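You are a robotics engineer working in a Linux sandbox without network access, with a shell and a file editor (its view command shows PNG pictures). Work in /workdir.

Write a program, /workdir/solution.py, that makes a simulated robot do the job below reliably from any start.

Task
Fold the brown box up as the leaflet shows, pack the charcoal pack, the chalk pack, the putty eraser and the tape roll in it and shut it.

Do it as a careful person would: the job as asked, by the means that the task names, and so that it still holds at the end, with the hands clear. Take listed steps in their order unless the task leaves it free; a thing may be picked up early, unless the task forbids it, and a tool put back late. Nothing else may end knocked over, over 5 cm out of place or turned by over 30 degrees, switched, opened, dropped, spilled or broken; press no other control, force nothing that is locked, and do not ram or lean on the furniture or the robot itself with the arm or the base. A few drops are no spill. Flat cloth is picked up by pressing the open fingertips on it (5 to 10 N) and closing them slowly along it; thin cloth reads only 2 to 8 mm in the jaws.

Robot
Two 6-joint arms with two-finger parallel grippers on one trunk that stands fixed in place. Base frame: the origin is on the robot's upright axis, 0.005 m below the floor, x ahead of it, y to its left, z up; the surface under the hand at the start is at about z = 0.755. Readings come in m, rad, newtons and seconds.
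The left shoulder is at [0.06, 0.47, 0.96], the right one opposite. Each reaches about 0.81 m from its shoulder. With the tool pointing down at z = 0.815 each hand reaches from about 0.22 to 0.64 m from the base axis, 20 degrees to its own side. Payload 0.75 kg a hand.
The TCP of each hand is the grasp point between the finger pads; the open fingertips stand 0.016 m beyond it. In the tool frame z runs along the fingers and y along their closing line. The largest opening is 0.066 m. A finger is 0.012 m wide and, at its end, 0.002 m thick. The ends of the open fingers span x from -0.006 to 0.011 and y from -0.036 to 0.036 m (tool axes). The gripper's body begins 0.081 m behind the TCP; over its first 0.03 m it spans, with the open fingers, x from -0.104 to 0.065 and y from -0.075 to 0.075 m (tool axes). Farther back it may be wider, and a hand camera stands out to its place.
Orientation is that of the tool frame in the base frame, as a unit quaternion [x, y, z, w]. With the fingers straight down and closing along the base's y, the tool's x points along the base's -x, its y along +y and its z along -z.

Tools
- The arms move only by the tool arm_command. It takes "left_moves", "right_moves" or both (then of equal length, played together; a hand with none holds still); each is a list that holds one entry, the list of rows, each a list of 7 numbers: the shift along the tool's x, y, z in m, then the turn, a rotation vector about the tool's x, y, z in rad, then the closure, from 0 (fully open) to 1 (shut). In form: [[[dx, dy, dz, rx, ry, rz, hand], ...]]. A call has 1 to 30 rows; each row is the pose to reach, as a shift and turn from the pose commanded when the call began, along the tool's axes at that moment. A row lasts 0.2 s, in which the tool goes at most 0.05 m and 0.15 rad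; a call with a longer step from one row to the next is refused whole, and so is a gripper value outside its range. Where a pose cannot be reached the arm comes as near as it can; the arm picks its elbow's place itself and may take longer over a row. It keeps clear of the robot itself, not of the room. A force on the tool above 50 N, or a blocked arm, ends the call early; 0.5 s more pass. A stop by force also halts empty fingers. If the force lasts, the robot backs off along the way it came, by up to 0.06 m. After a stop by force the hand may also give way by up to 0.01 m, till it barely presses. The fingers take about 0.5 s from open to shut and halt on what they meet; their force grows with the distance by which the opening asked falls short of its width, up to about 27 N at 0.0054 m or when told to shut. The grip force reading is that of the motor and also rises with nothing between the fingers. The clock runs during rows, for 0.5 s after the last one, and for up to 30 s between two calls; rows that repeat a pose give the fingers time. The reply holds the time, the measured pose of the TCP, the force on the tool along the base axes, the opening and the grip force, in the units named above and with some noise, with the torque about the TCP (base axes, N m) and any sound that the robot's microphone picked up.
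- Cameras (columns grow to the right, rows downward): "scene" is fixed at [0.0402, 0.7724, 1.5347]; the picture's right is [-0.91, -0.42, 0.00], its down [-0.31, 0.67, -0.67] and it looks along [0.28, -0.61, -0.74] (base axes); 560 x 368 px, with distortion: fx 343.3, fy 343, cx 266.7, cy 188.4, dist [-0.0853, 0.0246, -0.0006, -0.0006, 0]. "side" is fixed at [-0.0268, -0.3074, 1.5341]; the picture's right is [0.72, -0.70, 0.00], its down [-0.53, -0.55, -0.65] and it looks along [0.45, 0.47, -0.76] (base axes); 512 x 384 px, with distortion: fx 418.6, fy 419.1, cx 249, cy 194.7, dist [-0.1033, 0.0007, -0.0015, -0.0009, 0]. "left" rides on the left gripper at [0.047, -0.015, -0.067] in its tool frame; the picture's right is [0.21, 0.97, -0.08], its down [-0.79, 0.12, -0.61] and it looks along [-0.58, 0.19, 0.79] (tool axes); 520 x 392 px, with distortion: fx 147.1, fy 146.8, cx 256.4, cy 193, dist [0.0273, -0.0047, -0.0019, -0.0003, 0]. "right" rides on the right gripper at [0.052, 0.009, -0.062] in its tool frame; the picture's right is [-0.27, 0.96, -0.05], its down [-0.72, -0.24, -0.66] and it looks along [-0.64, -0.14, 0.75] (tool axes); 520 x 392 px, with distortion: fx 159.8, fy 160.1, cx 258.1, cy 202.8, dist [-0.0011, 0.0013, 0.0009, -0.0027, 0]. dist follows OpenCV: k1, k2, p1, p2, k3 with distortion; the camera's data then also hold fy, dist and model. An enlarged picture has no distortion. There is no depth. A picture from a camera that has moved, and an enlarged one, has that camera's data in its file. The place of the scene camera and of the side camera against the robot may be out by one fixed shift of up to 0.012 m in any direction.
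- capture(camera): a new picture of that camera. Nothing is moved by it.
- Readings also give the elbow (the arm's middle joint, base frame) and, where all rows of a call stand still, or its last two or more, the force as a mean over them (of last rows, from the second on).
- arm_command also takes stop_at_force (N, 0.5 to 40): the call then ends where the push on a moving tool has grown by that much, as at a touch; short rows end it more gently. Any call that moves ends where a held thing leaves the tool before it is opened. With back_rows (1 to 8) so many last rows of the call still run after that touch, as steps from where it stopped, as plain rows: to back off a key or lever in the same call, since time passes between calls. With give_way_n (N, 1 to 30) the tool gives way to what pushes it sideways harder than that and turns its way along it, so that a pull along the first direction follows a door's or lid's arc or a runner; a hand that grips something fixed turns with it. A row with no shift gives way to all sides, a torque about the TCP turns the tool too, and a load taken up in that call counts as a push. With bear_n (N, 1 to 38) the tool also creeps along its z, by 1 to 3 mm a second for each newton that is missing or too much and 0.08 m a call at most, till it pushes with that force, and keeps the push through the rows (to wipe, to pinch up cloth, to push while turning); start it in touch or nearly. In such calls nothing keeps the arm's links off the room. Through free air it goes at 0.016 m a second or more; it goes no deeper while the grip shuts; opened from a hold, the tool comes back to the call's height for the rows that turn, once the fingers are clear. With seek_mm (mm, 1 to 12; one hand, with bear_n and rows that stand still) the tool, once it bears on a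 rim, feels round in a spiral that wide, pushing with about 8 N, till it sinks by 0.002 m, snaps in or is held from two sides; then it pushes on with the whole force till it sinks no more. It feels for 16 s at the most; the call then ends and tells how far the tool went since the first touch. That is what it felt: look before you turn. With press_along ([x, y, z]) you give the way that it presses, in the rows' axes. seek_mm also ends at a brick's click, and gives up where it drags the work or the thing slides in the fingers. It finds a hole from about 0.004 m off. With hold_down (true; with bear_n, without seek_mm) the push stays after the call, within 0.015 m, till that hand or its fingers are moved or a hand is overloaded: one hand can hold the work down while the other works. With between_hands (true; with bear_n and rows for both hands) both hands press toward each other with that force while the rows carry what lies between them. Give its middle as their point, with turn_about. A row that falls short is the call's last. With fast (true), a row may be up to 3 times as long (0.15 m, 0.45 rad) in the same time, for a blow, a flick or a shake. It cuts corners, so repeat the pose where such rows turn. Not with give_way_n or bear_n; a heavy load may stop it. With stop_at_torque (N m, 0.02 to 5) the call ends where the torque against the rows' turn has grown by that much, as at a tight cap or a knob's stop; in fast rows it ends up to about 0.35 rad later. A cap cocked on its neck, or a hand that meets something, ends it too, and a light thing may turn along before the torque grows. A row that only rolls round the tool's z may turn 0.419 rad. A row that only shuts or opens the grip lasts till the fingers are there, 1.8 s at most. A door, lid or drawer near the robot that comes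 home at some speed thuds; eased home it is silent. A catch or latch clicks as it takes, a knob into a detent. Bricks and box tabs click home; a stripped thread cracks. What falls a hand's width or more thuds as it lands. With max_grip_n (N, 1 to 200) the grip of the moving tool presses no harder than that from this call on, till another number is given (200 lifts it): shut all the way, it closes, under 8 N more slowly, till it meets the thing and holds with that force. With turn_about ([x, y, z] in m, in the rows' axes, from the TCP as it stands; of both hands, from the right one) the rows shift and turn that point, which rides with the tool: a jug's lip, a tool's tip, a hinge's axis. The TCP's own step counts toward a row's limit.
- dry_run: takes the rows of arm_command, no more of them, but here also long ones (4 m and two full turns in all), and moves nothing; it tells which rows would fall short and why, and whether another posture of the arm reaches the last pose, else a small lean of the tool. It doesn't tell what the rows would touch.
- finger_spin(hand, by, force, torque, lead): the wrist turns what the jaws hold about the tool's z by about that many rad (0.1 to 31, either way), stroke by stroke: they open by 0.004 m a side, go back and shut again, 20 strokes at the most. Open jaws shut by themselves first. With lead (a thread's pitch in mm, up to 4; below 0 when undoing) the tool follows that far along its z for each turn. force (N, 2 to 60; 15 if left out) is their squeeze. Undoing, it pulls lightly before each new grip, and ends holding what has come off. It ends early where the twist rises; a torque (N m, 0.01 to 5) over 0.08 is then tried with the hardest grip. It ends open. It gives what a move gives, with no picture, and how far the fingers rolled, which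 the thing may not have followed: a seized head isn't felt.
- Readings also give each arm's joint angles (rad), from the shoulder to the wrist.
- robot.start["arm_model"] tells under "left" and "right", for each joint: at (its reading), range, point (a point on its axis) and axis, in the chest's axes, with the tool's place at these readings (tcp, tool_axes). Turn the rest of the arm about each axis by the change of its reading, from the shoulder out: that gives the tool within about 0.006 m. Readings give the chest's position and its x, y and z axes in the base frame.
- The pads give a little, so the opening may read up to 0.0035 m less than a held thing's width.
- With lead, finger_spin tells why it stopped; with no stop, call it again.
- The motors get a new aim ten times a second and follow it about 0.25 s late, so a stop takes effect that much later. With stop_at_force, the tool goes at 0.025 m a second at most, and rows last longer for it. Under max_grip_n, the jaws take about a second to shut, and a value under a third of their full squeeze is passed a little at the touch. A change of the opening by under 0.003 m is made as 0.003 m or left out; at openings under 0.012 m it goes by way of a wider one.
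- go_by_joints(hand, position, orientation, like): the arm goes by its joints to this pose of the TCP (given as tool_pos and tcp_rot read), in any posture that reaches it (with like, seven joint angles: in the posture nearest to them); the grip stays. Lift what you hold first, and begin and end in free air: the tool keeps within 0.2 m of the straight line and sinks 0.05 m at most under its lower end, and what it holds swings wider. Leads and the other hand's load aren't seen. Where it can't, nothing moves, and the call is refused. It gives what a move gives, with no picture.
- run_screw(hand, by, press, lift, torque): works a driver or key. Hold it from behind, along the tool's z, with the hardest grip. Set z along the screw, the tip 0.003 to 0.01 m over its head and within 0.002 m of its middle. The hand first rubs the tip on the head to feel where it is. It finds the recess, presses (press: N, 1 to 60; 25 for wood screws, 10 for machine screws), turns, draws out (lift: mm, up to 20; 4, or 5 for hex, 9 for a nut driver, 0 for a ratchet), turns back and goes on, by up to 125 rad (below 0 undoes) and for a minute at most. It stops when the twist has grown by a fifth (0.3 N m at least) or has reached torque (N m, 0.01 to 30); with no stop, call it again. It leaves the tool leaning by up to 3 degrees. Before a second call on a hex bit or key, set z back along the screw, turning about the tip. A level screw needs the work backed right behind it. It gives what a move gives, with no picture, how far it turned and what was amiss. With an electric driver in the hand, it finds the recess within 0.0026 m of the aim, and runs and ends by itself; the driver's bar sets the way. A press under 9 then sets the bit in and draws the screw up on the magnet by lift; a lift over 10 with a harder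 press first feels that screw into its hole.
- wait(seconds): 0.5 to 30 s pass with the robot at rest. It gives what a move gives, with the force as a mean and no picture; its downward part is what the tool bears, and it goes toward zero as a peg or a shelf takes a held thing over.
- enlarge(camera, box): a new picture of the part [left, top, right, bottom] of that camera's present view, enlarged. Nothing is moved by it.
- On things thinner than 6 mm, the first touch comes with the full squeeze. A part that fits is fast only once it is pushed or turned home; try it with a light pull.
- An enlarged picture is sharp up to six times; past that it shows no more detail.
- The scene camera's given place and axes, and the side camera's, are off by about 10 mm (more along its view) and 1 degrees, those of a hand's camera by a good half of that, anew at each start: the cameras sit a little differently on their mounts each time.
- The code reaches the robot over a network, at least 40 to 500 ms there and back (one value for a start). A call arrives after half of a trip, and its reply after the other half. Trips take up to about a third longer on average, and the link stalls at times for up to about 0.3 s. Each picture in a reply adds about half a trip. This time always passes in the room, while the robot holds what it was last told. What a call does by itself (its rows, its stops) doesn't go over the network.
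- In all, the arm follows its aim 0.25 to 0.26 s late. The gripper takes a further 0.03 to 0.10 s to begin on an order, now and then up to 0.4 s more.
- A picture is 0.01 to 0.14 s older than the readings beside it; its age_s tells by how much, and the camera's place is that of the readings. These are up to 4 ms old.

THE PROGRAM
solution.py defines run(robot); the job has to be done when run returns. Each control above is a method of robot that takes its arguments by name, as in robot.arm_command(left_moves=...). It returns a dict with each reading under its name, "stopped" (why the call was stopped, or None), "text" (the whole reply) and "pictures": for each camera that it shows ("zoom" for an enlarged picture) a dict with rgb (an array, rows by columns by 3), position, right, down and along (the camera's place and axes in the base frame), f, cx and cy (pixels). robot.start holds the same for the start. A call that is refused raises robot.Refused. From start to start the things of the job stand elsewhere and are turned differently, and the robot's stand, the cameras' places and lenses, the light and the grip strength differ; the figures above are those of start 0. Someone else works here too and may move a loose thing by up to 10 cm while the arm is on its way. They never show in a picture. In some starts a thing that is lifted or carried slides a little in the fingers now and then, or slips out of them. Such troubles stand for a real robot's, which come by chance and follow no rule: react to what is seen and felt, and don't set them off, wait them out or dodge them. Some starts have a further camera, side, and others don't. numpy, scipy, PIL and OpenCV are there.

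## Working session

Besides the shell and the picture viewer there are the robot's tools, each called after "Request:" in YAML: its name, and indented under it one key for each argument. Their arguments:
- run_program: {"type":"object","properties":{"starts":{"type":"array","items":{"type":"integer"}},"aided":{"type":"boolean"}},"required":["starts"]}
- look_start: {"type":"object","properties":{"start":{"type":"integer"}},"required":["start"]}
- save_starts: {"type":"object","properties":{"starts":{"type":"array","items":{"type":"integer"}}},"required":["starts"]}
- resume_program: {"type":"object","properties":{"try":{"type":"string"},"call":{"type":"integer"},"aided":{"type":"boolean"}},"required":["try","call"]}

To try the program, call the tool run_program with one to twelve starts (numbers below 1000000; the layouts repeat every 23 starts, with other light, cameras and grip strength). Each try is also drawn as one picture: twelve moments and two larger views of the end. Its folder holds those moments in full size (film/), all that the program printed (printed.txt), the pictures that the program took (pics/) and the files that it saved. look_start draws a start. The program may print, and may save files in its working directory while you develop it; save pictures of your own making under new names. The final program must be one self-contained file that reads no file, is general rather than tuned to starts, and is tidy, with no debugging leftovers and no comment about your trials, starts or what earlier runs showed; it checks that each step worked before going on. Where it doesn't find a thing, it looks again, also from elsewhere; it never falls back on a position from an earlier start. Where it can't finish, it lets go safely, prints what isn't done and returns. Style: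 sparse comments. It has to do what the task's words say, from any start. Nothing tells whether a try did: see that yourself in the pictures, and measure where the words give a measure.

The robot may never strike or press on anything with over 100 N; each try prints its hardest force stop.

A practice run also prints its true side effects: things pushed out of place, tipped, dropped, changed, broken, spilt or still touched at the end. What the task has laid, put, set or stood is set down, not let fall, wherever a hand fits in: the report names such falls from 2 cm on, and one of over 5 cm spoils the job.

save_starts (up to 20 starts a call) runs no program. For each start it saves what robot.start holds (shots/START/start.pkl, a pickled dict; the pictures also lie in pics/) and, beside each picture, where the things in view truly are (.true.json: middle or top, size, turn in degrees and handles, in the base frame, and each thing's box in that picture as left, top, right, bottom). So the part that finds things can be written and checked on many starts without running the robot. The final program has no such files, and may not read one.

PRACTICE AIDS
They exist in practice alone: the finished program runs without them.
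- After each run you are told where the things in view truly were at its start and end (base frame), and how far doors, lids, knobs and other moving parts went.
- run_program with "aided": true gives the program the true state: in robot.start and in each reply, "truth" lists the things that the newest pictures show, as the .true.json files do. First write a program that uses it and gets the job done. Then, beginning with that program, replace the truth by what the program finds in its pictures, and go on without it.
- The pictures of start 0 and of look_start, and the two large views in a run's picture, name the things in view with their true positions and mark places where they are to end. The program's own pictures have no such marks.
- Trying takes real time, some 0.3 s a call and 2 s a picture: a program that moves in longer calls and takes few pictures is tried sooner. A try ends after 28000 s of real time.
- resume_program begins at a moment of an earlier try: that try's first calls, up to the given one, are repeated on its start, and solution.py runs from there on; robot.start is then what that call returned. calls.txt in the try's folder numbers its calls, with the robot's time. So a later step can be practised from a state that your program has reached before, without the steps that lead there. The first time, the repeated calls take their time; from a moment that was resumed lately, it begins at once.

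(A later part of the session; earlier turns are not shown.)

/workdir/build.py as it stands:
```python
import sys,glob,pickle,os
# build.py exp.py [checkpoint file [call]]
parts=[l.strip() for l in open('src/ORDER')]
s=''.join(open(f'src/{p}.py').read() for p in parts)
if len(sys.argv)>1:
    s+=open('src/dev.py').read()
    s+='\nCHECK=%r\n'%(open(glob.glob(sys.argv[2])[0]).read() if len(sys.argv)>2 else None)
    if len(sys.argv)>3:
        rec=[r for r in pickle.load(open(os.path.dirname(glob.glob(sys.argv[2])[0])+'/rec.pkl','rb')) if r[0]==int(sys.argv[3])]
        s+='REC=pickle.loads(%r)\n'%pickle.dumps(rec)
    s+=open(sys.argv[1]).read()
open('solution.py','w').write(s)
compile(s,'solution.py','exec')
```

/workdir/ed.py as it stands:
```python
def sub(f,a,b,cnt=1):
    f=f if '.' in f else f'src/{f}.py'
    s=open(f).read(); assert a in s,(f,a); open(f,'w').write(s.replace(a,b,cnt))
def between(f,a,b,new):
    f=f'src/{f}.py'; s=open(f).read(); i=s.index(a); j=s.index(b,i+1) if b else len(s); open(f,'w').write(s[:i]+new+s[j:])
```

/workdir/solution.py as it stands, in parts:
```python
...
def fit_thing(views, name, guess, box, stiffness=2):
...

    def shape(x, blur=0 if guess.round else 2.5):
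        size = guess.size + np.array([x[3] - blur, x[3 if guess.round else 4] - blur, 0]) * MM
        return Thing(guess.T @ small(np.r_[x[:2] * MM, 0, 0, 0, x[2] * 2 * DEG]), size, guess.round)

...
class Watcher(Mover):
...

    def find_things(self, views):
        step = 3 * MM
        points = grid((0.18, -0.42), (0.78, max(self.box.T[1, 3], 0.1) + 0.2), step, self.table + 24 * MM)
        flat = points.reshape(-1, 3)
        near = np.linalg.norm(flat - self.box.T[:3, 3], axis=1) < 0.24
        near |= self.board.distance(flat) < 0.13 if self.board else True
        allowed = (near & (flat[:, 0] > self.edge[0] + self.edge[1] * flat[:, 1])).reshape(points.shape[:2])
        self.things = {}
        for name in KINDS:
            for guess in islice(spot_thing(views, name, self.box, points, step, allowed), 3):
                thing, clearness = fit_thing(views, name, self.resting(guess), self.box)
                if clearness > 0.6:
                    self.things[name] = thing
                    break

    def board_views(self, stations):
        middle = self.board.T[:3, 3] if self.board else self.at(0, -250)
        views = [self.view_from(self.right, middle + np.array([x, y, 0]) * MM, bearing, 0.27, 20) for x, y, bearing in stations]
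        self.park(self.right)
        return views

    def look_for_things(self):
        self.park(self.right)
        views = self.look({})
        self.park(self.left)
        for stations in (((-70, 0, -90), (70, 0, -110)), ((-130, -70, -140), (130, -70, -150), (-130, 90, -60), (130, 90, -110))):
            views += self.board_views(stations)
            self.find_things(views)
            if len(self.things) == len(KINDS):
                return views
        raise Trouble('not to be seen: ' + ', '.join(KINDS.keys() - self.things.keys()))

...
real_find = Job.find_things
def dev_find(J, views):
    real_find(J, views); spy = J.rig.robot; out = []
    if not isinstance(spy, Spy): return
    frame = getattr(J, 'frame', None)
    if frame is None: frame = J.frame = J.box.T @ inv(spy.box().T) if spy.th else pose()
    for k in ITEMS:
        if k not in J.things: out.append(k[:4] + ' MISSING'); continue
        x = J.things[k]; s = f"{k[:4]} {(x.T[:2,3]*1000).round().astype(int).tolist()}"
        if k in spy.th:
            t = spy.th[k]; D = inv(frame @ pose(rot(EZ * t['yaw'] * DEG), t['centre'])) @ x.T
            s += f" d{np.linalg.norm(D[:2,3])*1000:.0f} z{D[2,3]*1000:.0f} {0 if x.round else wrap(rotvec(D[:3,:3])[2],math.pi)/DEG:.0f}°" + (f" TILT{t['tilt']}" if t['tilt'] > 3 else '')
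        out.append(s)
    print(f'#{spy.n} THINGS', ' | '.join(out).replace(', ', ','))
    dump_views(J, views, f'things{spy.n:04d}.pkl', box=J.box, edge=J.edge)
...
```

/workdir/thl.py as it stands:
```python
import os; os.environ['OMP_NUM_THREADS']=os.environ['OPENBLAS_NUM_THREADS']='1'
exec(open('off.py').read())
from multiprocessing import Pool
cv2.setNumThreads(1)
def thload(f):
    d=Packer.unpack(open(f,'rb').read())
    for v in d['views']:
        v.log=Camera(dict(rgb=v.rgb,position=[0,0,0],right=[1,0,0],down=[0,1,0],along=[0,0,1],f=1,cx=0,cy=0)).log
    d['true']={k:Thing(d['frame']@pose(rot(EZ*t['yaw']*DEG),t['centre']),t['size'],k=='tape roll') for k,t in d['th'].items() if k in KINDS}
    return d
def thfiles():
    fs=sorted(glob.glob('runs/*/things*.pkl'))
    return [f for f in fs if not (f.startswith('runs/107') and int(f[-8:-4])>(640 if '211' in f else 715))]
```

View /workdir/v/m.png

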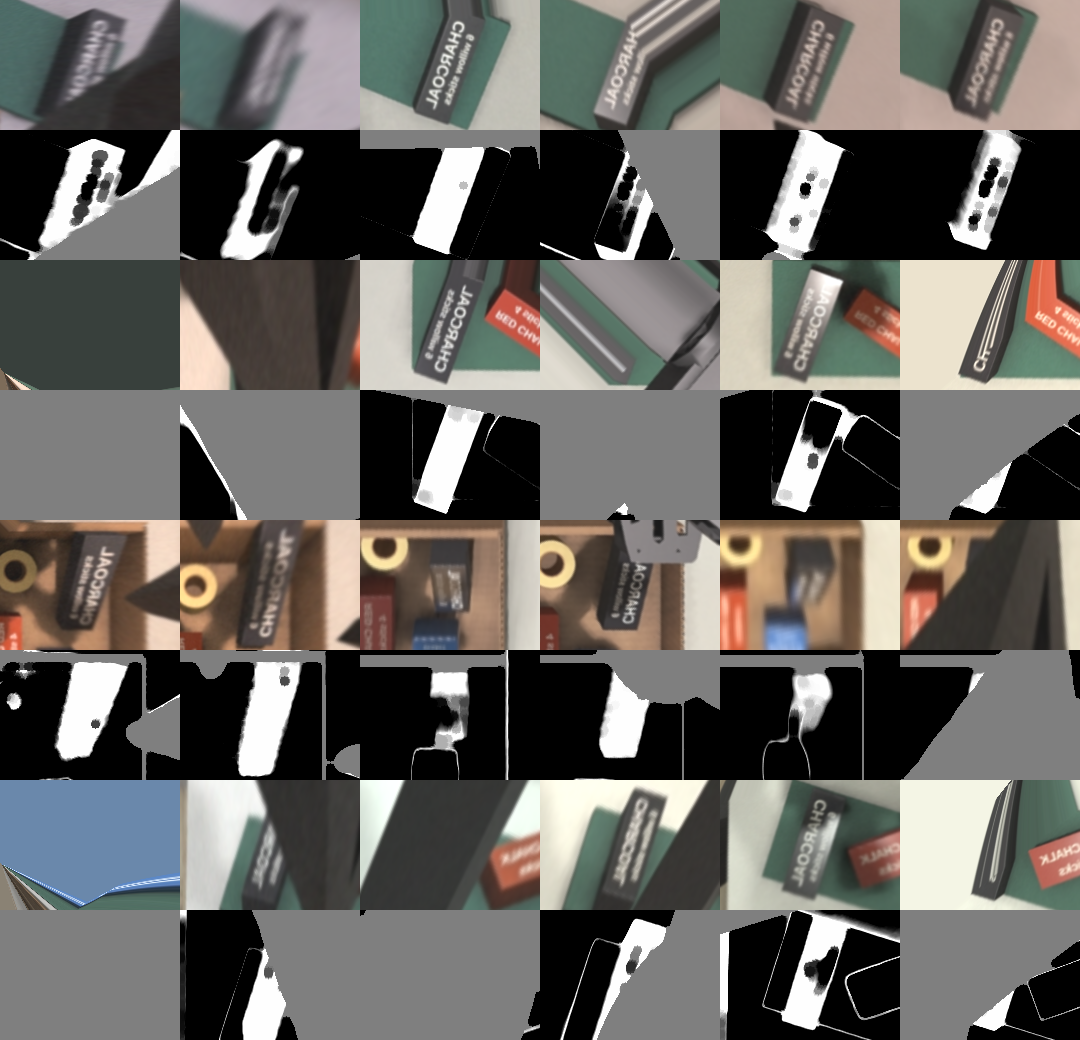

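```bash
cd /workdir && cat > /tmp/e.py <<'E'
from ed import *
for a,b in (('black','blackness'),('red','redness'),('blue','blueness'),('cream','creaminess')):
    sub('things',f'def {a}(',f'def {b}('); sub('things',f'18), {a})',f'18), {b})')
sub('things','blur=0 if guess.round else 2.5','blur=-1.5 if guess.round else 2.5')
sub('watch','def find_things(self, views):','def find_things(self, views, enough=0.6):')
sub('watch','if clearness > 0.6:','if clearness > enough:')
sub('watch','''        for stations in (((-70, 0, -90), (70, 0, -110)), ((-130, -70, -140), (130, -70, -150), (-130, 90, -60), (130, 90, -110))):
            views += self.board_views(stations)
            self.find_things(views)
''','''        for stations, enough in ((((-70, 0, -90), (70, 0, -110)), 0.6),
                                 (((-130, -70, -140), (130, -70, -150), (-130, 90, -60), (130, 90, -110)), 0.4)):
            views += self.board_views(stations)
            self.find_things(views, enough)
''')
sub('dev','def dev_find(J, views):\n    real_find(J, views);','def dev_find(J, views, *a):\n    real_find(J, views, *a);')
E
PYTHONPATH=. python3 /tmp/e.py && python3 t31.py new tape && python3 build.py && wc solution.py
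```

```text
tape roll 338 true clear pct(0,2,10,50) [0.65  0.717 0.79  0.88 ] err mean/95/max 1.5 [2.815 4.4  ] size 0.7 0.8 false(90,99,100) [0. 0. 0.]
   064_start6/things0955 [(2.7, 0.65, 4.5), (416.6, -0.26, 36.0)]
   064_start6/things0991 [(2.7, 0.69, 3.0), (417.9, -0.26, 36.0), (465.0, -1.28, 62.0)]
  2184  14298 110265 solution.py
```

Request:
run_program:
  starts: [223,224,225,226,227,228,229,230,231,232]

```text
start 223: the program ran to its end; ended at 1998 s after 843 calls; force stops 0; side effects: none; picture: runs/108_start223/film.png
truly, at the start (base frame, m): brown box middle [0.429, 0.153, 0.749], turned 9.0 degrees; charcoal pack middle [0.561, -0.155, 0.765], turned -104.0 degrees; brown box inside top [0.429, 0.154, 0.751], turned 9.0 degrees; chalk pack middle [0.485, -0.154, 0.765], turned 106.0 degrees; putty eraser middle [0.421, -0.169, 0.765], turned -129.0 degrees; tape roll middle [0.331, -0.169, 0.766], turned 71.0 degrees; brown box left side middle [0.316, 0.135, 0.749], turned to 0.0 degrees (shut 90.0, open 0.0); narrow green board middle [0.446, -0.171, 0.752], turned -82.0 degrees; red drape middle [0.455, -0.364, 0.766], its own corners [[0.422, -0.352, 0.748], [0.382, -0.424, 0.765], [0.533, -0.416, 0.748], [0.47, -0.274, 0.748]], 28% lying open; brown box left front ear middle [0.335, 0.015, 0.749], turned to -0.0 degrees (shut 90.0, open 0.0); brown box front wall middle [0.448, 0.035, 0.749], turned to -0.0 degrees (shut 90.0, open 0.0); brown box wall top middle [0.452, 0.009, 0.749], turned to 0.0 degrees (shut 90.0, open 0.0); brown box left back ear middle [0.298, 0.252, 0.749], turned to 0.0 degrees (shut 90.0, open 0.0); brown box inner wall middle [0.456, -0.016, 0.749], turned to 0.0 degrees (shut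 90.0, open 0.0); brown box back wall middle [0.41, 0.271, 0.749], turned to -0.0 degrees (shut 90.0, open 0.0); brown box right side middle [0.542, 0.171, 0.749], turned to 0.0 degrees (shut 90.0, open 0.0)
truly, at the end (base frame, m): brown box middle [0.396, 0.006, 0.749], turned 2.0 degrees; charcoal pack middle [0.386, 0.058, 0.759], turned -163.0 degrees; brown box inside top [0.396, 0.008, 0.751], turned 2.0 degrees; chalk pack middle [0.427, 0.016, 0.759], turned 16.0 degrees; putty eraser middle [0.427, -0.051, 0.76], turned -178.0 degrees; red drape middle [0.455, -0.364, 0.766], its own corners [[0.422, -0.352, 0.748], [0.382, -0.424, 0.765], [0.533, -0.416, 0.748], [0.47, -0.274, 0.748]], 28% lying open; brown box left back ear middle [0.327, 0.098, 0.772], turned to 89.4 degrees (shut 90.0, open 0.0); brown box wall top middle [0.398, -0.087, 0.794], turned to 92.2 degrees (shut 90.0, open 0.0); brown box left front ear middle [0.335, -0.089, 0.772], turned to 89.6 degrees (shut 90.0, open 0.0); brown box back wall middle [0.393, 0.104, 0.772], turned to 87.4 degrees (shut 90.0, open 0.0); brown box front wall middle [0.399, -0.09, 0.772], turned to 89.4 degrees (shut 90.0, open 0.0); narrow green board middle [0.445, -0.171, 0.752], turned -82.0 degrees; brown box inner wall middle [0.398, -0.083, 0.772], turned to 86.9 degrees (shut 90.0, open 0.0); brown box lid flap middle [0.398, -0.079, 0.769], turned to 84.9 degrees (shut 90.0, open 0.0); brown box right back ear middle [0.46, 0.102, 0.772], turned to 89.4 degrees (shut 90.0, open 0.0); brown box right front ear middle [0.461, -0.085, 0.772], turned to 89.6 degrees (shut 90.0, open 0.0)
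truly, parts that move: brown box left side turns from 90 (shut) to 0 (open) degrees: 0 at the start, 0 to 137.3 on the way, 89.6 at the end; brown box left front ear turns from 90 (shut) to 0 (open) degrees: -0 at the start, -4 to 144.9 on the way, 89.6 at the end; brown box front wall turns from 90 (shut) to 0 (open) degrees: -0 at the start, -1.3 to 90.7 on the way, 89.4 at the end; brown box wall top turns from 90 (shut) to 0 (open) degrees: 0 at the start, 0 to 93.8 on the way, 92.2 at the end; brown box left back ear turns from 90 (shut) to 0 (open) degrees: 0 at the start, -4.2 to 145.4 on the way, 89.4 at the end; brown box inner wall turns from 90 (shut) to 0 (open) degrees: 0 at the start, 0 to 136.3 on the way, 86.9 at the end; brown box back wall turns from 90 (shut) to 0 (open) degrees: -0 at the start, -2.4 to 90.5 on the way, 87.4 at the end; brown box right side turns from 90 (shut) to 0 (open) degrees: 0 at the start, 0 to 137.8 on the way, 89.6 at the end

start 224: the program ran to its end; ended at 1855 s after 761 calls; force stops 0; side effects: none; picture: runs/108_start224/film.png
truly, at the start (base frame, m): brown box middle [0.441, 0.307, 0.754], turned 4.0 degrees; charcoal pack middle [0.618, 0.036, 0.771], turned 110.0 degrees; brown box inside top [0.441, 0.309, 0.756], turned 4.0 degrees; chalk pack middle [0.548, -0.001, 0.77], turned -97.0 degrees; putty eraser middle [0.477, -0.033, 0.769], turned -158.0 degrees; tape roll middle [0.412, -0.042, 0.771], turned 166.0 degrees; brown box left front ear middle [0.336, 0.178, 0.754], turned to -0.0 degrees (shut 90.0, open 0.0); brown box left side middle [0.327, 0.299, 0.754], turned to 0.0 degrees (shut 90.0, open 0.0); brown box front wall middle [0.449, 0.188, 0.754], turned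 to -0.0 degrees (shut 90.0, open 0.0); brown box wall top middle [0.451, 0.162, 0.754], turned to 0.0 degrees (shut 90.0, open 0.0); brown box inner wall middle [0.453, 0.137, 0.754], turned to 0.0 degrees (shut 90.0, open 0.0); brown box left back ear middle [0.319, 0.418, 0.754], turned to 0.0 degrees (shut 90.0, open 0.0); brown box right front ear middle [0.563, 0.194, 0.754], turned to -0.0 degrees (shut 90.0, open 0.0); narrow green board middle [0.512, -0.006, 0.757], turned -67.0 degrees; brown box back wall middle [0.433, 0.426, 0.754], turned to -0.0 degrees (shut 90.0, open 0.0); brown box right side middle [0.555, 0.315, 0.754], turned to 0.0 degrees (shut 90.0, open 0.0)
truly, at the end (base frame, m): brown box middle [0.413, 0.158, 0.754], turned 2.0 degrees; charcoal pack middle [0.364, 0.173, 0.765], turned -87.0 degrees; brown box inside top [0.413, 0.16, 0.756], turned 2.0 degrees; chalk pack middle [0.437, 0.225, 0.764], turned 0.0 degrees; putty eraser middle [0.436, 0.103, 0.764], turned -178.0 degrees; tape roll middle [0.432, 0.16, 0.766], turned 45.0 degrees; brown box left back ear middle [0.344, 0.249, 0.777], turned to 89.4 degrees (shut 90.0, open 0.0); brown box left lid wing middle [0.328, 0.159, 0.778], turned to 97.0 degrees (shut 90.0, open 0.0); brown box back wall middle [0.41, 0.255, 0.777], turned to 87.4 degrees (shut 90.0, open 0.0); brown box left side middle [0.322, 0.154, 0.777], turned to 89.6 degrees (shut 90.0, open 0.0); brown box lid middle [0.413, 0.165, 0.796], turned to 94.7 degrees (shut 90.0, open 0.0); brown box right back ear middle [0.476, 0.254, 0.777], turned to 89.4 degrees (shut 90.0, open 0.0); brown box left front ear middle [0.354, 0.062, 0.777], turned to 89.6 degrees (shut 90.0, open 0.0); brown box wall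 top middle [0.417, 0.064, 0.799], turned to 92.3 degrees (shut 90.0, open 0.0); brown box right lid wing middle [0.498, 0.166, 0.778], turned to 97.3 degrees (shut 90.0, open 0.0); brown box lid flap middle [0.416, 0.073, 0.774], turned to 84.9 degrees (shut 90.0, open 0.0)
truly, parts that move: brown box left front ear turns from 90 (shut) to 0 (open) degrees: -0 at the start, -4.1 to 146 on the way, 89.6 at the end; brown box left side turns from 90 (shut) to 0 (open) degrees: 0 at the start, 0 to 137.4 on the way, 89.6 at the end; brown box front wall turns from 90 (shut) to 0 (open) degrees: -0 at the start, -1.4 to 90.7 on the way, 89.4 at the end; brown box wall top turns from 90 (shut) to 0 (open) degrees: 0 at the start, -0.1 to 93.8 on the way, 92.3 at the end; brown box inner wall turns from 90 (shut) to 0 (open) degrees: 0 at the start, 0 to 126.7 on the way, 86.8 at the end; brown box left back ear turns from 90 (shut) to 0 (open) degrees: 0 at the start, -4.3 to 145.7 on the way, 89.4 at the end; brown box right front ear turns from 90 (shut) to 0 (open) degrees: -0 at the start, -4.2 to 146 on the way, 89.6 at the end; brown box back wall turns from 90 (shut) to 0 (open) degrees: -0 at the start, -1.1 to 90.5 on the way, 87.4 at the end

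start 225: the program ran to its end; ended at 1963 s after 842 calls; force stops 0; side effects: none; picture: runs/108_start225/film.png
truly, at the start (base frame, m): brown box middle [0.385, 0.099, 0.756], turned 10.0 degrees; charcoal pack middle [0.605, -0.207, 0.771], turned -79.0 degrees; brown box inside top [0.385, 0.101, 0.757], turned 10.0 degrees; chalk pack middle [0.511, -0.203, 0.771], turned 92.0 degrees; putty eraser middle [0.449, -0.174, 0.77], turned -79.0 degrees; tape roll middle [0.375, -0.206, 0.772], turned -131.0 degrees; brown box left side middle [0.273, 0.079, 0.756], turned to 0.0 degrees (shut 90.0, open 0.0); brown box left front ear middle [0.295, -0.041, 0.756], turned to -0.0 degrees (shut 90.0, open 0.0); brown box left back ear middle [0.252, 0.196, 0.756], turned to 0.0 degrees (shut 90.0, open 0.0); brown box front wall middle [0.407, -0.018, 0.756], turned to -0.0 degrees (shut 90.0, open 0.0); brown box wall top middle [0.411, -0.044, 0.756], turned to -0.0 degrees (shut 90.0, open 0.0); brown box back wall middle [0.364, 0.217, 0.756], turned to -0.0 degrees (shut 90.0, open 0.0); brown box inner wall middle [0.416, -0.069, 0.756], turned to 0.0 degrees (shut 90.0, open 0.0); narrow green board middle [0.492, -0.196, 0.758], turned -92.0 degrees; brown box right side middle [0.498, 0.12, 0.756], turned to 0.0 degrees (shut 90.0, open 0.0); brown box right front ear middle [0.519, 0.0, 0.756], turned to -0.0 degrees (shut 90.0, open 0.0)
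truly, at the end (base frame, m): brown box middle [0.39, 0.003, 0.756], turned 2.0 degrees; charcoal pack middle [0.41, 0.035, 0.766], turned -88.0 degrees; brown box inside top [0.39, 0.005, 0.757], turned 2.0 degrees; chalk pack middle [0.348, 0.042, 0.766], turned 92.0 degrees; putty eraser middle [0.434, -0.057, 0.765], turned -178.0 degrees; tape roll middle [0.362, -0.051, 0.767], turned 143.0 degrees; brown box left back ear middle [0.321, 0.095, 0.779], turned to 89.4 degrees (shut 90.0, open 0.0); brown box wall top middle [0.393, -0.09, 0.801], turned to 92.3 degrees (shut 90.0, open 0.0); brown box left front ear middle [0.33, -0.092, 0.779], turned to 89.6 degrees (shut 90.0, open 0.0); brown box back wall middle [0.387, 0.101, 0.779], turned to 87.3 degrees (shut 90.0, open 0.0); brown box front wall middle [0.393, -0.094, 0.779], turned to 89.4 degrees (shut 90.0, open 0.0); brown box inner wall middle [0.393, -0.087, 0.779], turned to 86.8 degrees (shut 90.0, open 0.0); brown box lid flap middle [0.392, -0.082, 0.778], turned to 85.6 degrees (shut 90.0, open 0.0); brown box right back ear middle [0.454, 0.098, 0.778], turned to 89.4 degrees (shut 90.0, open 0.0); narrow green board middle [0.492, -0.196, 0.758], turned -92.0 degrees; brown box right front ear middle [0.456, -0.089, 0.779], turned to 89.6 degrees (shut 90.0, open 0.0)
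truly, parts that move: brown box left side turns from 90 (shut) to 0 (open) degrees: 0 at the start, -0.4 to 137 on the way, 89.5 at the end; brown box left front ear turns from 90 (shut) to 0 (open) degrees: -0 at the start, -3.6 to 145.4 on the way, 89.6 at the end; brown box left back ear turns from 90 (shut) to 0 (open) degrees: 0 at the start, -3.8 to 143.7 on the way, 89.4 at the end; brown box front wall turns from 90 (shut) to 0 (open) degrees: -0 at the start, -2.2 to 90.7 on the way, 89.4 at the end; brown box wall top turns from 90 (shut) to 0 (open) degrees: -0 at the start, -0 to 94 on the way, 92.3 at the end; brown box back wall turns from 90 (shut) to 0 (open) degrees: -0 at the start, -2.4 to 90.5 on the way, 87.3 at the end; brown box inner wall turns from 90 (shut) to 0 (open) degrees: 0 at the start, 0 to 124.2 on the way, 86.8 at the end; brown box right side turns from 90 (shut) to 0 (open) degrees: 0 at the start, -0.5 to 137.9 on the way, 89.6 at the end

start 226: the program ran to its end; ended at 1733 s after 787 calls; force stops 0; side effects: none; picture: runs/108_start226/film.png
truly, at the start (base frame, m): brown box middle [0.449, 0.172, 0.742], turned 3.0 degrees; charcoal pack middle [0.544, -0.11, 0.759], turned 86.0 degrees; brown box inside top [0.449, 0.174, 0.744], turned 3.0 degrees; chalk pack middle [0.467, -0.098, 0.758], turned -150.0 degrees; putty eraser middle [0.373, -0.085, 0.757], turned -111.0 degrees; tape roll middle [0.294, -0.124, 0.759], turned -143.0 degrees; narrow green board middle [0.418, -0.106, 0.745], turned -93.0 degrees; brown box left front ear middle [0.341, 0.045, 0.742], turned to -0.0 degrees (shut 90.0, open 0.0); brown box inner wall middle [0.458, 0.002, 0.742], turned to 0.0 degrees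 (shut 90.0, open 0.0); brown box wall top middle [0.456, 0.027, 0.742], turned to -0.0 degrees (shut 90.0, open 0.0); brown box left side middle [0.335, 0.166, 0.742], turned to 0.0 degrees (shut 90.0, open 0.0); brown box front wall middle [0.455, 0.053, 0.742], turned to -0.0 degrees (shut 90.0, open 0.0); red drape middle [0.378, -0.346, 0.76], its own corners [[0.347, -0.326, 0.742], [0.294, -0.39, 0.758], [0.443, -0.41, 0.742], [0.409, -0.259, 0.742]], 29% lying open; brown box left back ear middle [0.329, 0.285, 0.742], turned to 0.0 degrees (shut 90.0, open 0.0); brown box back wall middle [0.443, 0.291, 0.742], turned to -0.0 degrees (shut 90.0, open 0.0); brown box right front ear middle [0.569, 0.057, 0.742], turned to -0.0 degrees (shut 90.0, open 0.0)
truly, at the end (base frame, m): brown box middle [0.394, 0.072, 0.742], turned -5.0 degrees; charcoal pack middle [0.544, -0.11, 0.759], turned 86.0 degrees; brown box inside top [0.394, 0.074, 0.744], turned -5.0 degrees; chalk pack middle [0.467, -0.098, 0.758], turned -150.0 degrees; putty eraser middle [0.373, -0.085, 0.757], turned -111.0 degrees; tape roll middle [0.294, -0.124, 0.759], turned -143.0 degrees; brown box lid flap middle [0.418, 0.364, 0.874], turned to 65.0 degrees (shut 90.0, open 0.0); brown box left lid wing middle [0.326, 0.287, 0.827], turned to 96.6 degrees (shut 90.0, open 0.0); brown box lid middle [0.412, 0.286, 0.811], turned to -1.3 degrees (shut 90.0, open 0.0); brown box right lid wing middle [0.496, 0.273, 0.827], turned to 97.3 degrees (shut 90.0, open 0.0); red drape middle [0.378, -0.346, 0.76], its own corners [[0.347, -0.326, 0.742], [0.294, -0.39, 0.758], [0.443, -0.41, 0.742], [0.409, -0.259, 0.742]], 29% lying open; brown box left back ear middle [0.336, 0.172, 0.765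], turned to 86.0 degrees (shut 90.0, open 0.0); brown box back wall middle [0.404, 0.188, 0.754], turned to 30.9 degrees (shut 90.0, open 0.0); brown box left side middle [0.303, 0.079, 0.765], turned to 89.5 degrees (shut 90.0, open 0.0); brown box right back ear middle [0.468, 0.162, 0.765], turned to 85.4 degrees (shut 90.0, open 0.0); narrow green board middle [0.418, -0.106, 0.745], turned -93.0 degrees
truly, parts that move: brown box left front ear turns from 90 (shut) to 0 (open) degrees: -0 at the start, -4 to 146.2 on the way, 89.6 at the end; brown box inner wall turns from 90 (shut) to 0 (open) degrees: 0 at the start, 0 to 128 on the way, 86.8 at the end; brown box wall top turns from 90 (shut) to 0 (open) degrees: -0 at the start, -0 to 93.9 on the way, 92.3 at the end; brown box left side turns from 90 (shut) to 0 (open) degrees: 0 at the start, -0.1 to 137.5 on the way, 89.5 at the end; brown box front wall turns from 90 (shut) to 0 (open) degrees: -0 at the start, -2.6 to 90.7 on the way, 89.4 at the end; brown box left back ear turns from 90 (shut) to 0 (open) degrees: 0 at the start, -4.2 to 145.6 on the way, 86 at the end; brown box back wall turns from 90 (shut) to 0 (open) degrees: -0 at the start, -1.7 to 82.1 on the way, 30.9 at the end; brown box right front ear turns from 90 (shut) to 0 (open) degrees: -0 at the start, -5.7 to 148 on the way, 89.6 at the end
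Not done: packing the things and the steps after it (not to be seen: chalk pack).

start 227: the program ran to its end; ended at 1975 s after 875 calls; force stops 0; side effects: none; picture: runs/108_start227/film.png
truly, at the start (base frame, m): brown box middle [0.505, 0.205, 0.758], turned 20.0 degrees; charcoal pack middle [0.662, -0.156, 0.773], turned -84.0 degrees; brown box inside top [0.504, 0.206, 0.759], turned 20.0 degrees; chalk pack middle [0.601, -0.154, 0.772], turned 93.0 degrees; putty eraser middle [0.513, -0.141, 0.773], turned 14.0 degrees; tape roll middle [0.435, -0.096, 0.773], turned -49.0 degrees; brown box left side middle [0.397, 0.166, 0.758], turned to 0.0 degrees (shut 90.0, open 0.0); half bush middle [0.535, -0.699, 0.765], turned -150.0 degrees; brown box left front ear middle [0.438, 0.052, 0.758], turned to 0.0 degrees (shut 90.0, open 0.0); brown box left back ear middle [0.358, 0.278, 0.758], turned to 0.0 degrees (shut 90.0, open 0.0); half bush middle [0.598, -0.645, 0.765], turned -95.0 degrees; brown box front wall middle [0.545, 0.092, 0.758], turned to -0.0 degrees (shut 90.0, open 0.0); bearing bed middle [0.6, -0.871, 0.802], turned -131.0 degrees; brown box wall top middle [0.554, 0.068, 0.758], turned to -0.0 degrees (shut 90.0, open 0.0); brown box back wall middle [0.465, 0.317, 0.758], turned to -0.0 degrees (shut 90.0, open 0.0); brown box left lid wing middle [0.327, 0.392, 0.758], turned to 0.0 degrees (shut 90.0, open 0.0)
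truly, at the end (base frame, m): brown box middle [0.456, 0.057, 0.758], turned -4.0 degrees; charcoal pack middle [0.489, 0.091, 0.768], turned -94.0 degrees; brown box inside top [0.456, 0.059, 0.759], turned -4.0 degrees; chalk pack middle [0.432, 0.111, 0.768], turned 88.0 degrees; putty eraser middle [0.482, 0.002, 0.768], turned -3.0 degrees; tape roll middle [0.398, 0.076, 0.779], turned 62.0 degrees; brown box left back ear middle [0.396, 0.155, 0.78], turned to 89.4 degrees (shut 90.0, open 0.0); brown box back wall middle [0.462, 0.155, 0.78], turned to 87.3 degrees (shut 90.0, open 0.0); brown box left lid wing middle [0.369, 0.067, 0.783], turned to 87.6 degrees (shut 90.0, open 0.0); red drape middle [0.505, -0.328, 0.774], its own corners [[0.474, -0.311, 0.757], [0.424, -0.377, 0.773], [0.575, -0.391, 0.757], [0.533, -0.242, 0.757]], 28% lying open; brown box left side middle [0.365, 0.063, 0.78], turned to 89.4 degrees (shut 90.0, open 0.0); brown box lid middle [0.457, 0.064, 0.801], turned to 93.8 degrees (shut 90.0, open 0.0); brown box left front ear middle [0.387, -0.032, 0.78], turned to 89.6 degrees (shut 90.0, open 0.0); brown box right back ear middle [0.528, 0.146, 0.78], turned to 89.4 degrees (shut 90.0, open 0.0); brown box wall top middle [0.45, -0.036, 0.803], turned to 92.2 degrees (shut 90.0, open 0.0)
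truly, parts that move: brown box left side turns from 90 (shut) to 0 (open) degrees: 0 at the start, -0.1 to 136.4 on the way, 89.4 at the end; brown box left front ear turns from 90 (shut) to 0 (open) degrees: 0 at the start, -2.7 to 146.6 on the way, 89.6 at the end; brown box left back ear turns from 90 (shut) to 0 (open) degrees: 0 at the start, -2.9 to 145.6 on the way, 89.4 at the end; brown box front wall turns from 90 (shut) to 0 (open) degrees: -0 at the start, -2.9 to 90.7 on the way, 89.4 at the end; brown box wall top turns from 90 (shut) to 0 (open) degrees: -0 at the start, -0.1 to 93.8 on the way, 92.2 at the end; brown box back wall turns from 90 (shut) to 0 (open) degrees: -0 at the start, -1.9 to 90.5 on the way, 87.3 at the end; brown box left lid wing turns from 90 (shut) to 0 (open) degrees: 0 at the start, 0 to 160.4 on the way, 87.6 at the end; brown box inner wall turns from 90 (shut) to 0 (open) degrees: 0 at the start, 0 to 127.7 on the way, 86.9 at the end

start 228: the program ran to its end; ended at 2192 s after 924 calls; force stops 0; side effects: none; picture: runs/108_start228/film.png
truly, at the start (base frame, m): brown box middle [0.475, 0.168, 0.754], turned 14.0 degrees; charcoal pack middle [0.656, -0.211, 0.77], turned -120.0 degrees; brown box inside top [0.475, 0.169, 0.756], turned 14.0 degrees; chalk pack middle [0.563, -0.229, 0.769], turned 68.0 degrees; putty eraser middle [0.474, -0.268, 0.769], turned -52.0 degrees; tape roll middle [0.413, -0.238, 0.77], turned -159.0 degrees; brown box left side middle [0.365, 0.14, 0.754], turned to 0.0 degrees (shut 90.0, open 0.0); brown box left front ear middle [0.395, 0.022, 0.754], turned to -0.0 degrees (shut 90.0, open 0.0); brown box left back ear middle [0.336, 0.255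, 0.754], turned to 0.0 degrees (shut 90.0, open 0.0); brown box front wall middle [0.505, 0.052, 0.754], turned to -0.0 degrees (shut 90.0, open 0.0); brown box back wall middle [0.446, 0.283, 0.754], turned to -0.0 degrees (shut 90.0, open 0.0); brown box wall top middle [0.511, 0.027, 0.754], turned to -0.0 degrees (shut 90.0, open 0.0); brown box inner wall middle [0.517, 0.003, 0.754], turned to 0.0 degrees (shut 90.0, open 0.0); brown box left lid wing middle [0.316, 0.371, 0.754], turned to 0.0 degrees (shut 90.0, open 0.0); brown box right side middle [0.586, 0.196, 0.754], turned to 0.0 degrees (shut 90.0, open 0.0); brown box lid middle [0.418, 0.394, 0.754], turned to 0.0 degrees (shut 90.0, open 0.0)
truly, at the end (base frame, m): brown box middle [0.414, -0.009, 0.754], turned 0.0 degrees; charcoal pack middle [0.437, 0.024, 0.765], turned -88.0 degrees; brown box inside top [0.414, -0.007, 0.756], turned 0.0 degrees; chalk pack middle [0.375, 0.037, 0.765], turned 91.0 degrees; putty eraser middle [0.444, -0.066, 0.764], turned -180.0 degrees; tape roll middle [0.372, -0.056, 0.765], turned 155.0 degrees; brown box left front ear middle [0.351, -0.103, 0.777], turned to 89.6 degrees (shut 90.0, open 0.0); brown box wall top middle [0.414, -0.103, 0.799], turned to 92.1 degrees (shut 90.0, open 0.0); brown box left back ear middle [0.348, 0.084, 0.777], turned to 89.4 degrees (shut 90.0, open 0.0); brown box front wall middle [0.415, -0.106, 0.777], turned to 89.4 degrees (shut 90.0, open 0.0); brown box inner wall middle [0.414, -0.099, 0.777], turned to 87.0 degrees (shut 90.0, open 0.0); brown box lid flap middle [0.414, -0.094, 0.775], turned to 85.0 degrees (shut 90.0, open 0.0); brown box back wall middle [0.414, 0.089, 0.777], turned to 87.4 degrees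 (shut 90.0, open 0.0); brown box right front ear middle [0.478, -0.102, 0.777], turned to 89.6 degrees (shut 90.0, open 0.0); brown box left side middle [0.323, -0.009, 0.777], turned to 89.5 degrees (shut 90.0, open 0.0); red drape middle [0.507, -0.447, 0.771], its own corners [[0.475, -0.432, 0.753], [0.43, -0.502, 0.77], [0.584, -0.504, 0.753], [0.529, -0.359, 0.753]], 27% lying open
truly, parts that move: brown box left side turns from 90 (shut) to 0 (open) degrees: 0 at the start, 0 to 136.3 on the way, 89.5 at the end; brown box left front ear turns from 90 (shut) to 0 (open) degrees: -0 at the start, -2.6 to 145.7 on the way, 89.6 at the end; brown box left back ear turns from 90 (shut) to 0 (open) degrees: 0 at the start, -2.7 to 146.1 on the way, 89.4 at the end; brown box front wall turns from 90 (shut) to 0 (open) degrees: -0 at the start, -1.8 to 91.4 on the way, 89.4 at the end; brown box back wall turns from 90 (shut) to 0 (open) degrees: -0 at the start, -1.7 to 90.5 on the way, 87.4 at the end; brown box wall top turns from 90 (shut) to 0 (open) degrees: -0 at the start, -0 to 93.8 on the way, 92.1 at the end; brown box inner wall turns from 90 (shut) to 0 (open) degrees: 0 at the start, 0 to 125.5 on the way, 87 at the end; brown box left lid wing turns from 90 (shut) to 0 (open) degrees: 0 at the start, 0 to 160.7 on the way, 95.6 at the end

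start 229: the program ran to its end; ended at 1634 s after 722 calls; force stops 0; side effects: none; picture: runs/108_start229/film.png
truly, at the start (base frame, m): brown box middle [0.406, 0.082, 0.743], turned 16.0 degrees; charcoal pack middle [0.578, -0.165, 0.759], turned 116.0 degrees; brown box inside top [0.405, 0.083, 0.744], turned 16.0 degrees; chalk pack middle [0.486, -0.169, 0.758], turned -164.0 degrees; putty eraser middle [0.409, -0.193, 0.758], turned 110.0 degrees; tape roll middle [0.332, -0.205, 0.758], turned -75.0 degrees; brown box left side middle [0.296, 0.051, 0.743], turned to 0.0 degrees (shut 90.0, open 0.0); narrow green board middle [0.455, -0.191, 0.745], turned -78.0 degrees; brown box left front ear middle [0.329, -0.067, 0.743], turned to -0.0 degrees (shut 90.0, open 0.0); brown box left back ear middle [0.264, 0.165, 0.743], turned to 0.0 degrees (shut 90.0, open 0.0); brown box back wall middle [0.373, 0.196, 0.743], turned to -0.0 degrees (shut 90.0, open 0.0); brown box inner wall middle [0.452, -0.083, 0.743], turned to 0.0 degrees (shut 90.0, open 0.0); brown box wall top middle [0.445, -0.058, 0.743], turned to 0.0 degrees (shut 90.0, open 0.0); brown box front wall middle [0.438, -0.033, 0.743], turned to -0.0 degrees (shut 90.0, open 0.0); brown box right side middle [0.516, 0.112, 0.743], turned to 0.0 degrees (shut 90.0, open 0.0); brown box right back ear middle [0.483, 0.227, 0.743], turned to 0.0 degrees (shut 90.0, open 0.0)
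truly, at the end (base frame, m): brown box middle [0.389, 0.011, 0.743], turned -1.0 degrees; charcoal pack middle [0.371, 0.075, 0.754], turned -179.0 degrees; brown box inside top [0.389, 0.013, 0.744], turned -1.0 degrees; chalk pack middle [0.417, -0.016, 0.754], turned -90.0 degrees; putty eraser middle [0.338, 0.025, 0.753], turned -1.0 degrees; tape roll middle [0.347, -0.034, 0.754], turned -109.0 degrees; brown box lid flap middle [0.392, 0.304, 0.875], turned to 64.7 degrees (shut 90.0, open 0.0); brown box left lid wing middle [0.307, 0.221, 0.828], turned to 97.2 degrees (shut 90.0, open 0.0); brown box lid middle [0.391, 0.226, 0.811], turned to -1.2 degrees (shut 90.0, open 0.0); brown box right lid wing middle [0.476, 0.219, 0.828], turned to 96.4 degrees (shut 90.0, open 0.0); brown box left back ear middle [0.324, 0.107, 0.766], turned to 86.2 degrees (shut 90.0, open 0.0); brown box wall top middle [0.388, -0.082, 0.788], turned to 92.3 degrees (shut 90.0, open 0.0); brown box left front ear middle [0.325, -0.081, 0.766], turned to 89.6 degrees (shut 90.0, open 0.0); red drape middle [0.435, -0.427, 0.76], its own corners [[0.4, -0.413, 0.742], [0.36, -0.486, 0.758], [0.517, -0.483, 0.742], [0.448, -0.335, 0.742]], 29% lying open; brown box back wall middle [0.39, 0.127, 0.755], turned to 30.8 degrees (shut 90.0, open 0.0); brown box front wall middle [0.388, -0.085, 0.766], turned to 89.4 degrees (shut 90.0, open 0.0)
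truly, parts that move: brown box left side turns from 90 (shut) to 0 (open) degrees: 0 at the start, -0.1 to 137.5 on the way, 89.6 at the end; brown box left front ear turns from 90 (shut) to 0 (open) degrees: -0 at the start, -4.4 to 145.6 on the way, 89.6 at the end; brown box left back ear turns from 90 (shut) to 0 (open) degrees: 0 at the start, -4.6 to 146 on the way, 86.2 at the end; brown box back wall turns from 90 (shut) to 0 (open) degrees: -0 at the start, -1.6 to 82 on the way, 30.8 at the end; brown box inner wall turns from 90 (shut) to 0 (open) degrees: 0 at the start, 0 to 124.9 on the way, 86.8 at the end; brown box wall top turns from 90 (shut) to 0 (open) degrees: 0 at the start, -0.1 to 93.8 on the way, 92.3 at the end; brown box front wall turns from 90 (shut) to 0 (open) degrees: -0 at the start, -2 to 90.8 on the way, 89.4 at the end; brown box right side turns from 90 (shut) to 0 (open) degrees: 0 at the start, 0 to 136.8 on the way, 89.6 at the end

start 230: the program ran to its end; ended at 1857 s after 790 calls; force stops 0; side effects: none; picture: runs/108_start230/film.png
truly, at the start (base frame, m): brown box middle [0.468, 0.219, 0.756], turned 13.0 degrees; charcoal pack middle [0.326, -0.111, 0.771], turned 107.0 degrees; brown box inside top [0.468, 0.221, 0.758], turned 13.0 degrees; chalk pack middle [0.409, -0.101, 0.771], turned 160.0 degrees; putty eraser middle [0.484, -0.08, 0.771], turned 111.0 degrees; tape roll middle [0.576, -0.013, 0.771], turned -128.0 degrees; brown box left side middle [0.357, 0.193, 0.756], turned to 0.0 degrees (shut 90.0, open 0.0); brown box back wall middle [0.44, 0.335, 0.756], turned to -0.0 degrees (shut 90.0, open 0.0); brown box left back ear middle [0.33, 0.308, 0.756], turned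 to 0.0 degrees (shut 90.0, open 0.0); brown box front wall middle [0.496, 0.103, 0.756], turned to -0.0 degrees (shut 90.0, open 0.0); brown box left front ear middle [0.386, 0.074, 0.756], turned to -0.0 degrees (shut 90.0, open 0.0); brown box right side middle [0.579, 0.246, 0.756], turned to 0.0 degrees (shut 90.0, open 0.0); brown box wall top middle [0.502, 0.078, 0.756], turned to -0.0 degrees (shut 90.0, open 0.0); narrow green board middle [0.447, -0.073, 0.758], turned 108.0 degrees; brown box inner wall middle [0.508, 0.053, 0.756], turned to 0.0 degrees (shut 90.0, open 0.0); brown box right back ear middle [0.551, 0.361, 0.756], turned to 0.0 degrees (shut 90.0, open 0.0)
truly, at the end (base frame, m): brown box middle [0.37, 0.106, 0.756], turned 5.0 degrees; charcoal pack middle [0.326, -0.111, 0.771], turned 107.0 degrees; brown box inside top [0.369, 0.108, 0.758], turned 5.0 degrees; chalk pack middle [0.409, -0.101, 0.771], turned 160.0 degrees; putty eraser middle [0.484, -0.08, 0.771], turned 111.0 degrees; tape roll middle [0.41, 0.112, 0.767], turned -131.0 degrees; brown box lid flap middle [0.344, 0.4, 0.886], turned to 65.1 degrees (shut 90.0, open 0.0); brown box left lid wing middle [0.267, 0.308, 0.84], turned to 97.1 degrees (shut 90.0, open 0.0); brown box lid middle [0.351, 0.321, 0.823], turned to -1.5 degrees (shut 90.0, open 0.0); brown box right lid wing middle [0.436, 0.323, 0.84], turned to 97.1 degrees (shut 90.0, open 0.0); brown box left back ear middle [0.295, 0.195, 0.779], turned to 86.0 degrees (shut 90.0, open 0.0); brown box back wall middle [0.36, 0.222, 0.768], turned to 30.4 degrees (shut 90.0, open 0.0); red drape middle [0.419, -0.323, 0.773], its own corners [[0.386, -0.308, 0.755], [0.342, -0.378, 0.772], [0.495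, -0.379, 0.755], [0.438, -0.234, 0.755]], 28% lying open; brown box right back ear middle [0.427, 0.207, 0.779], turned to 85.8 degrees (shut 90.0, open 0.0); brown box left side middle [0.278, 0.099, 0.779], turned to 89.3 degrees (shut 90.0, open 0.0); brown box right side middle [0.461, 0.114, 0.779], turned to 89.7 degrees (shut 90.0, open 0.0)
truly, parts that move: brown box left side turns from 90 (shut) to 0 (open) degrees: 0 at the start, -0.6 to 136.5 on the way, 89.3 at the end; brown box back wall turns from 90 (shut) to 0 (open) degrees: -0 at the start, -2.2 to 83.6 on the way, 30.4 at the end; brown box left back ear turns from 90 (shut) to 0 (open) degrees: 0 at the start, -3.1 to 145.6 on the way, 86 at the end; brown box front wall turns from 90 (shut) to 0 (open) degrees: -0 at the start, -2 to 90.7 on the way, 89.4 at the end; brown box left front ear turns from 90 (shut) to 0 (open) degrees: -0 at the start, -3 to 145.6 on the way, 89.6 at the end; brown box right side turns from 90 (shut) to 0 (open) degrees: 0 at the start, 0 to 137.2 on the way, 89.7 at the end; brown box wall top turns from 90 (shut) to 0 (open) degrees: -0 at the start, -0 to 93.9 on the way, 92.4 at the end; brown box inner wall turns from 90 (shut) to 0 (open) degrees: 0 at the start, 0 to 126.7 on the way, 86.7 at the end
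Not done: packing the things and the steps after it (not to be seen: tape roll).

start 231: the program ran to its end; ended at 1942 s after 875 calls; force stops 0; side effects: none; picture: runs/108_start231/film.png
truly, at the start (base frame, m): brown box middle [0.39, 0.204, 0.743], turned -23.0 degrees; charcoal pack middle [0.594, -0.037, 0.758], turned -93.0 degrees; brown box inside top [0.391, 0.206, 0.745], turned -23.0 degrees; chalk pack middle [0.522, -0.057, 0.758], turned -110.0 degrees; putty eraser middle [0.447, -0.046, 0.759], turned 168.0 degrees; tape roll middle [0.366, -0.045, 0.759], turned 157.0 degrees; half bush middle [0.561, -0.645, 0.751], turned -96.0 degrees; brown box left side middle [0.285, 0.249, 0.743], turned to 0.0 degrees (shut 90.0, open 0.0); brown box back wall middle [0.437, 0.314, 0.743], turned to -0.0 degrees (shut 90.0, open 0.0); brown box left back ear middle [0.332, 0.358, 0.743], turned to 0.0 degrees (shut 90.0, open 0.0); brown box front wall middle [0.344, 0.095, 0.743], turned to -0.0 degrees (shut 90.0, open 0.0); brown box left front ear middle [0.238, 0.137, 0.743], turned to -0.0 degrees (shut 90.0, open 0.0); brown box wall top middle [0.333, 0.071, 0.743], turned to 0.0 degrees (shut 90.0, open 0.0); brown box right side middle [0.495, 0.16, 0.743], turned to 0.0 degrees (shut 90.0, open 0.0); half bush middle [0.647, -0.644, 0.751], turned -31.0 degrees; brown box inner wall middle [0.323, 0.048, 0.743], turned to 0.0 degrees (shut 90.0, open 0.0)
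truly, at the end (base frame, m): brown box middle [0.419, 0.094, 0.743], turned 8.0 degrees; charcoal pack middle [0.442, 0.082, 0.753], turned -82.0 degrees; brown box inside top [0.419, 0.096, 0.745], turned 8.0 degrees; chalk pack middle [0.383, 0.059, 0.753], turned -79.0 degrees; putty eraser middle [0.436, 0.169, 0.754], turned -171.0 degrees; tape roll middle [0.372, 0.146, 0.754], turned 14.0 degrees; brown box left back ear middle [0.34, 0.178, 0.766], turned to 89.4 degrees (shut 90.0, open 0.0); brown box back wall middle [0.405, 0.191, 0.766], turned to 87.4 degrees (shut 90.0, open 0.0); red drape middle [0.464, -0.298, 0.76], its own corners [[0.43, -0.287, 0.742], [0.393, -0.362, 0.759], [0.545, -0.347, 0.742], [0.474, -0.208, 0.742]], 28% lying open; brown box left lid wing middle [0.334, 0.087, 0.767], turned to 96.0 degrees (shut 90.0, open 0.0); brown box lid middle [0.418, 0.101, 0.785], turned to 94.7 degrees (shut 90.0, open 0.0); brown box left side middle [0.328, 0.081, 0.766], turned to 89.6 degrees (shut 90.0, open 0.0); brown box right back ear middle [0.471, 0.196, 0.766], turned to 89.4 degrees (shut 90.0, open 0.0)
truly, parts that move: brown box left side turns from 90 (shut) to 0 (open) degrees: 0 at the start, -0.2 to 136.3 on the way, 89.6 at the end; brown box back wall turns from 90 (shut) to 0 (open) degrees: -0 at the start, -1.9 to 90.5 on the way, 87.4 at the end; brown box left back ear turns from 90 (shut) to 0 (open) degrees: 0 at the start, -2.6 to 144.8 on the way, 89.4 at the end; brown box front wall turns from 90 (shut) to 0 (open) degrees: -0 at the start, -2.1 to 91 on the way, 89.4 at the end; brown box left front ear turns from 90 (shut) to 0 (open) degrees: -0 at the start, -2.3 to 146.4 on the way, 89.6 at the end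; brown box wall top turns from 90 (shut) to 0 (open) degrees: 0 at the start, -0.3 to 93.2 on the way, 91.9 at the end; brown box right side turns from 90 (shut) to 0 (open) degrees: 0 at the start, 0 to 132.8 on the way, 89.6 at the end; brown box inner wall turns from 90 (shut) to 0 (open) degrees: 0 at the start, -0.1 to 130.2 on the way, 87.2 at the end

start 232: the program ran to its end; ended at 2002 s after 832 calls; force stops 0; side effects: none; picture: runs/108_start232/film.png
truly, at the start (base frame, m): brown box middle [0.425, 0.055, 0.745], turned -12.0 degrees; charcoal pack middle [0.48, -0.273, 0.76], turned 85.0 degrees; brown box inside top [0.426, 0.057, 0.746], turned -12.0 degrees; chalk pack middle [0.393, -0.245, 0.76], turned -92.0 degrees; putty eraser middle [0.332, -0.24, 0.759], turned -142.0 degrees; tape roll middle [0.276, -0.197, 0.76], turned 174.0 degrees; brown box left side middle [0.314, 0.078, 0.745], turned to 0.0 degrees (shut 90.0, open 0.0); brown box left front ear middle [0.289, -0.041, 0.745], turned to -0.0 degrees (shut 90.0, open 0.0); brown box left back ear middle [0.338, 0.194, 0.745], turned to 0.0 degrees (shut 90.0, open 0.0); brown box front wall middle [0.401, -0.062, 0.745], turned to -0.0 degrees (shut 90.0, open 0.0); brown box back wall middle [0.45, 0.172, 0.745], turned to -0.0 degrees (shut 90.0, open 0.0); brown box wall top middle [0.396, -0.087, 0.745], turned to 0.0 degrees (shut 90.0, open 0.0); brown box inner wall middle [0.391, -0.112, 0.745], turned to 0.0 degrees (shut 90.0, open 0.0); brown box right side middle [0.537, 0.032, 0.745], turned to 0.0 degrees (shut 90.0, open 0.0); brown box right front ear middle [0.512, -0.087, 0.745], turned to -0.0 degrees (shut 90.0, open 0.0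); brown box right back ear middle [0.561, 0.148, 0.745], turned to 0.0 degrees (shut 90.0, open 0.0)
truly, at the end (base frame, m): brown box middle [0.395, 0.05, 0.745], turned 1.0 degrees; charcoal pack middle [0.415, 0.09, 0.755], turned 91.0 degrees; brown box inside top [0.395, 0.052, 0.746], turned 1.0 degrees; chalk pack middle [0.355, 0.094, 0.755], turned -88.0 degrees; putty eraser middle [0.428, -0.002, 0.754], turned -179.0 degrees; tape roll middle [0.36, 0.003, 0.755], turned 145.0 degrees; red drape middle [0.322, -0.421, 0.762], its own corners [[0.293, -0.4, 0.744], [0.235, -0.459, 0.76], [0.382, -0.494, 0.744], [0.361, -0.339, 0.744]], 28% lying open; brown box left back ear middle [0.327, 0.142, 0.767], turned to 89.4 degrees (shut 90.0, open 0.0); narrow green board middle [0.378, -0.236, 0.747], turned -105.0 degrees; brown box back wall middle [0.393, 0.148, 0.767], turned to 87.4 degrees (shut 90.0, open 0.0); brown box right back ear middle [0.459, 0.145, 0.767], turned to 89.4 degrees (shut 90.0, open 0.0); brown box left lid wing middle [0.31, 0.053, 0.769], turned to 96.6 degrees (shut 90.0, open 0.0); brown box lid middle [0.395, 0.057, 0.786], turned to 94.7 degrees (shut 90.0, open 0.0); brown box left side middle [0.303, 0.049, 0.767], turned to 89.5 degrees (shut 90.0, open 0.0); brown box wall top middle [0.397, -0.043, 0.79], turned to 92.1 degrees (shut 90.0, open 0.0); brown box left front ear middle [0.334, -0.044, 0.768], turned to 89.6 degrees (shut 90.0, open 0.0)
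truly, parts that move: brown box left side turns from 90 (shut) to 0 (open) degrees: 0 at the start, 0 to 137.6 on the way, 89.5 at the end; brown box left front ear turns from 90 (shut) to 0 (open) degrees: -0 at the start, -4.5 to 145.6 on the way, 89.6 at the end; brown box left back ear turns from 90 (shut) to 0 (open) degrees: 0 at the start, -4.7 to 144.7 on the way, 89.4 at the end; brown box front wall turns from 90 (shut) to 0 (open) degrees: -0 at the start, -1.8 to 90.8 on the way, 89.4 at the end; brown box back wall turns from 90 (shut) to 0 (open) degrees: -0 at the start, -1.5 to 90.5 on the way, 87.4 at the end; brown box wall top turns from 90 (shut) to 0 (open) degrees: 0 at the start, -0.1 to 93.8 on the way, 92.1 at the end; brown box inner wall turns from 90 (shut) to 0 (open) degrees: 0 at the start, 0 to 128.1 on the way, 87 at the end; brown box right side turns from 90 (shut) to 0 (open) degrees: 0 at the start, -0.1 to 137.3 on the way, 89.6 at the end
```

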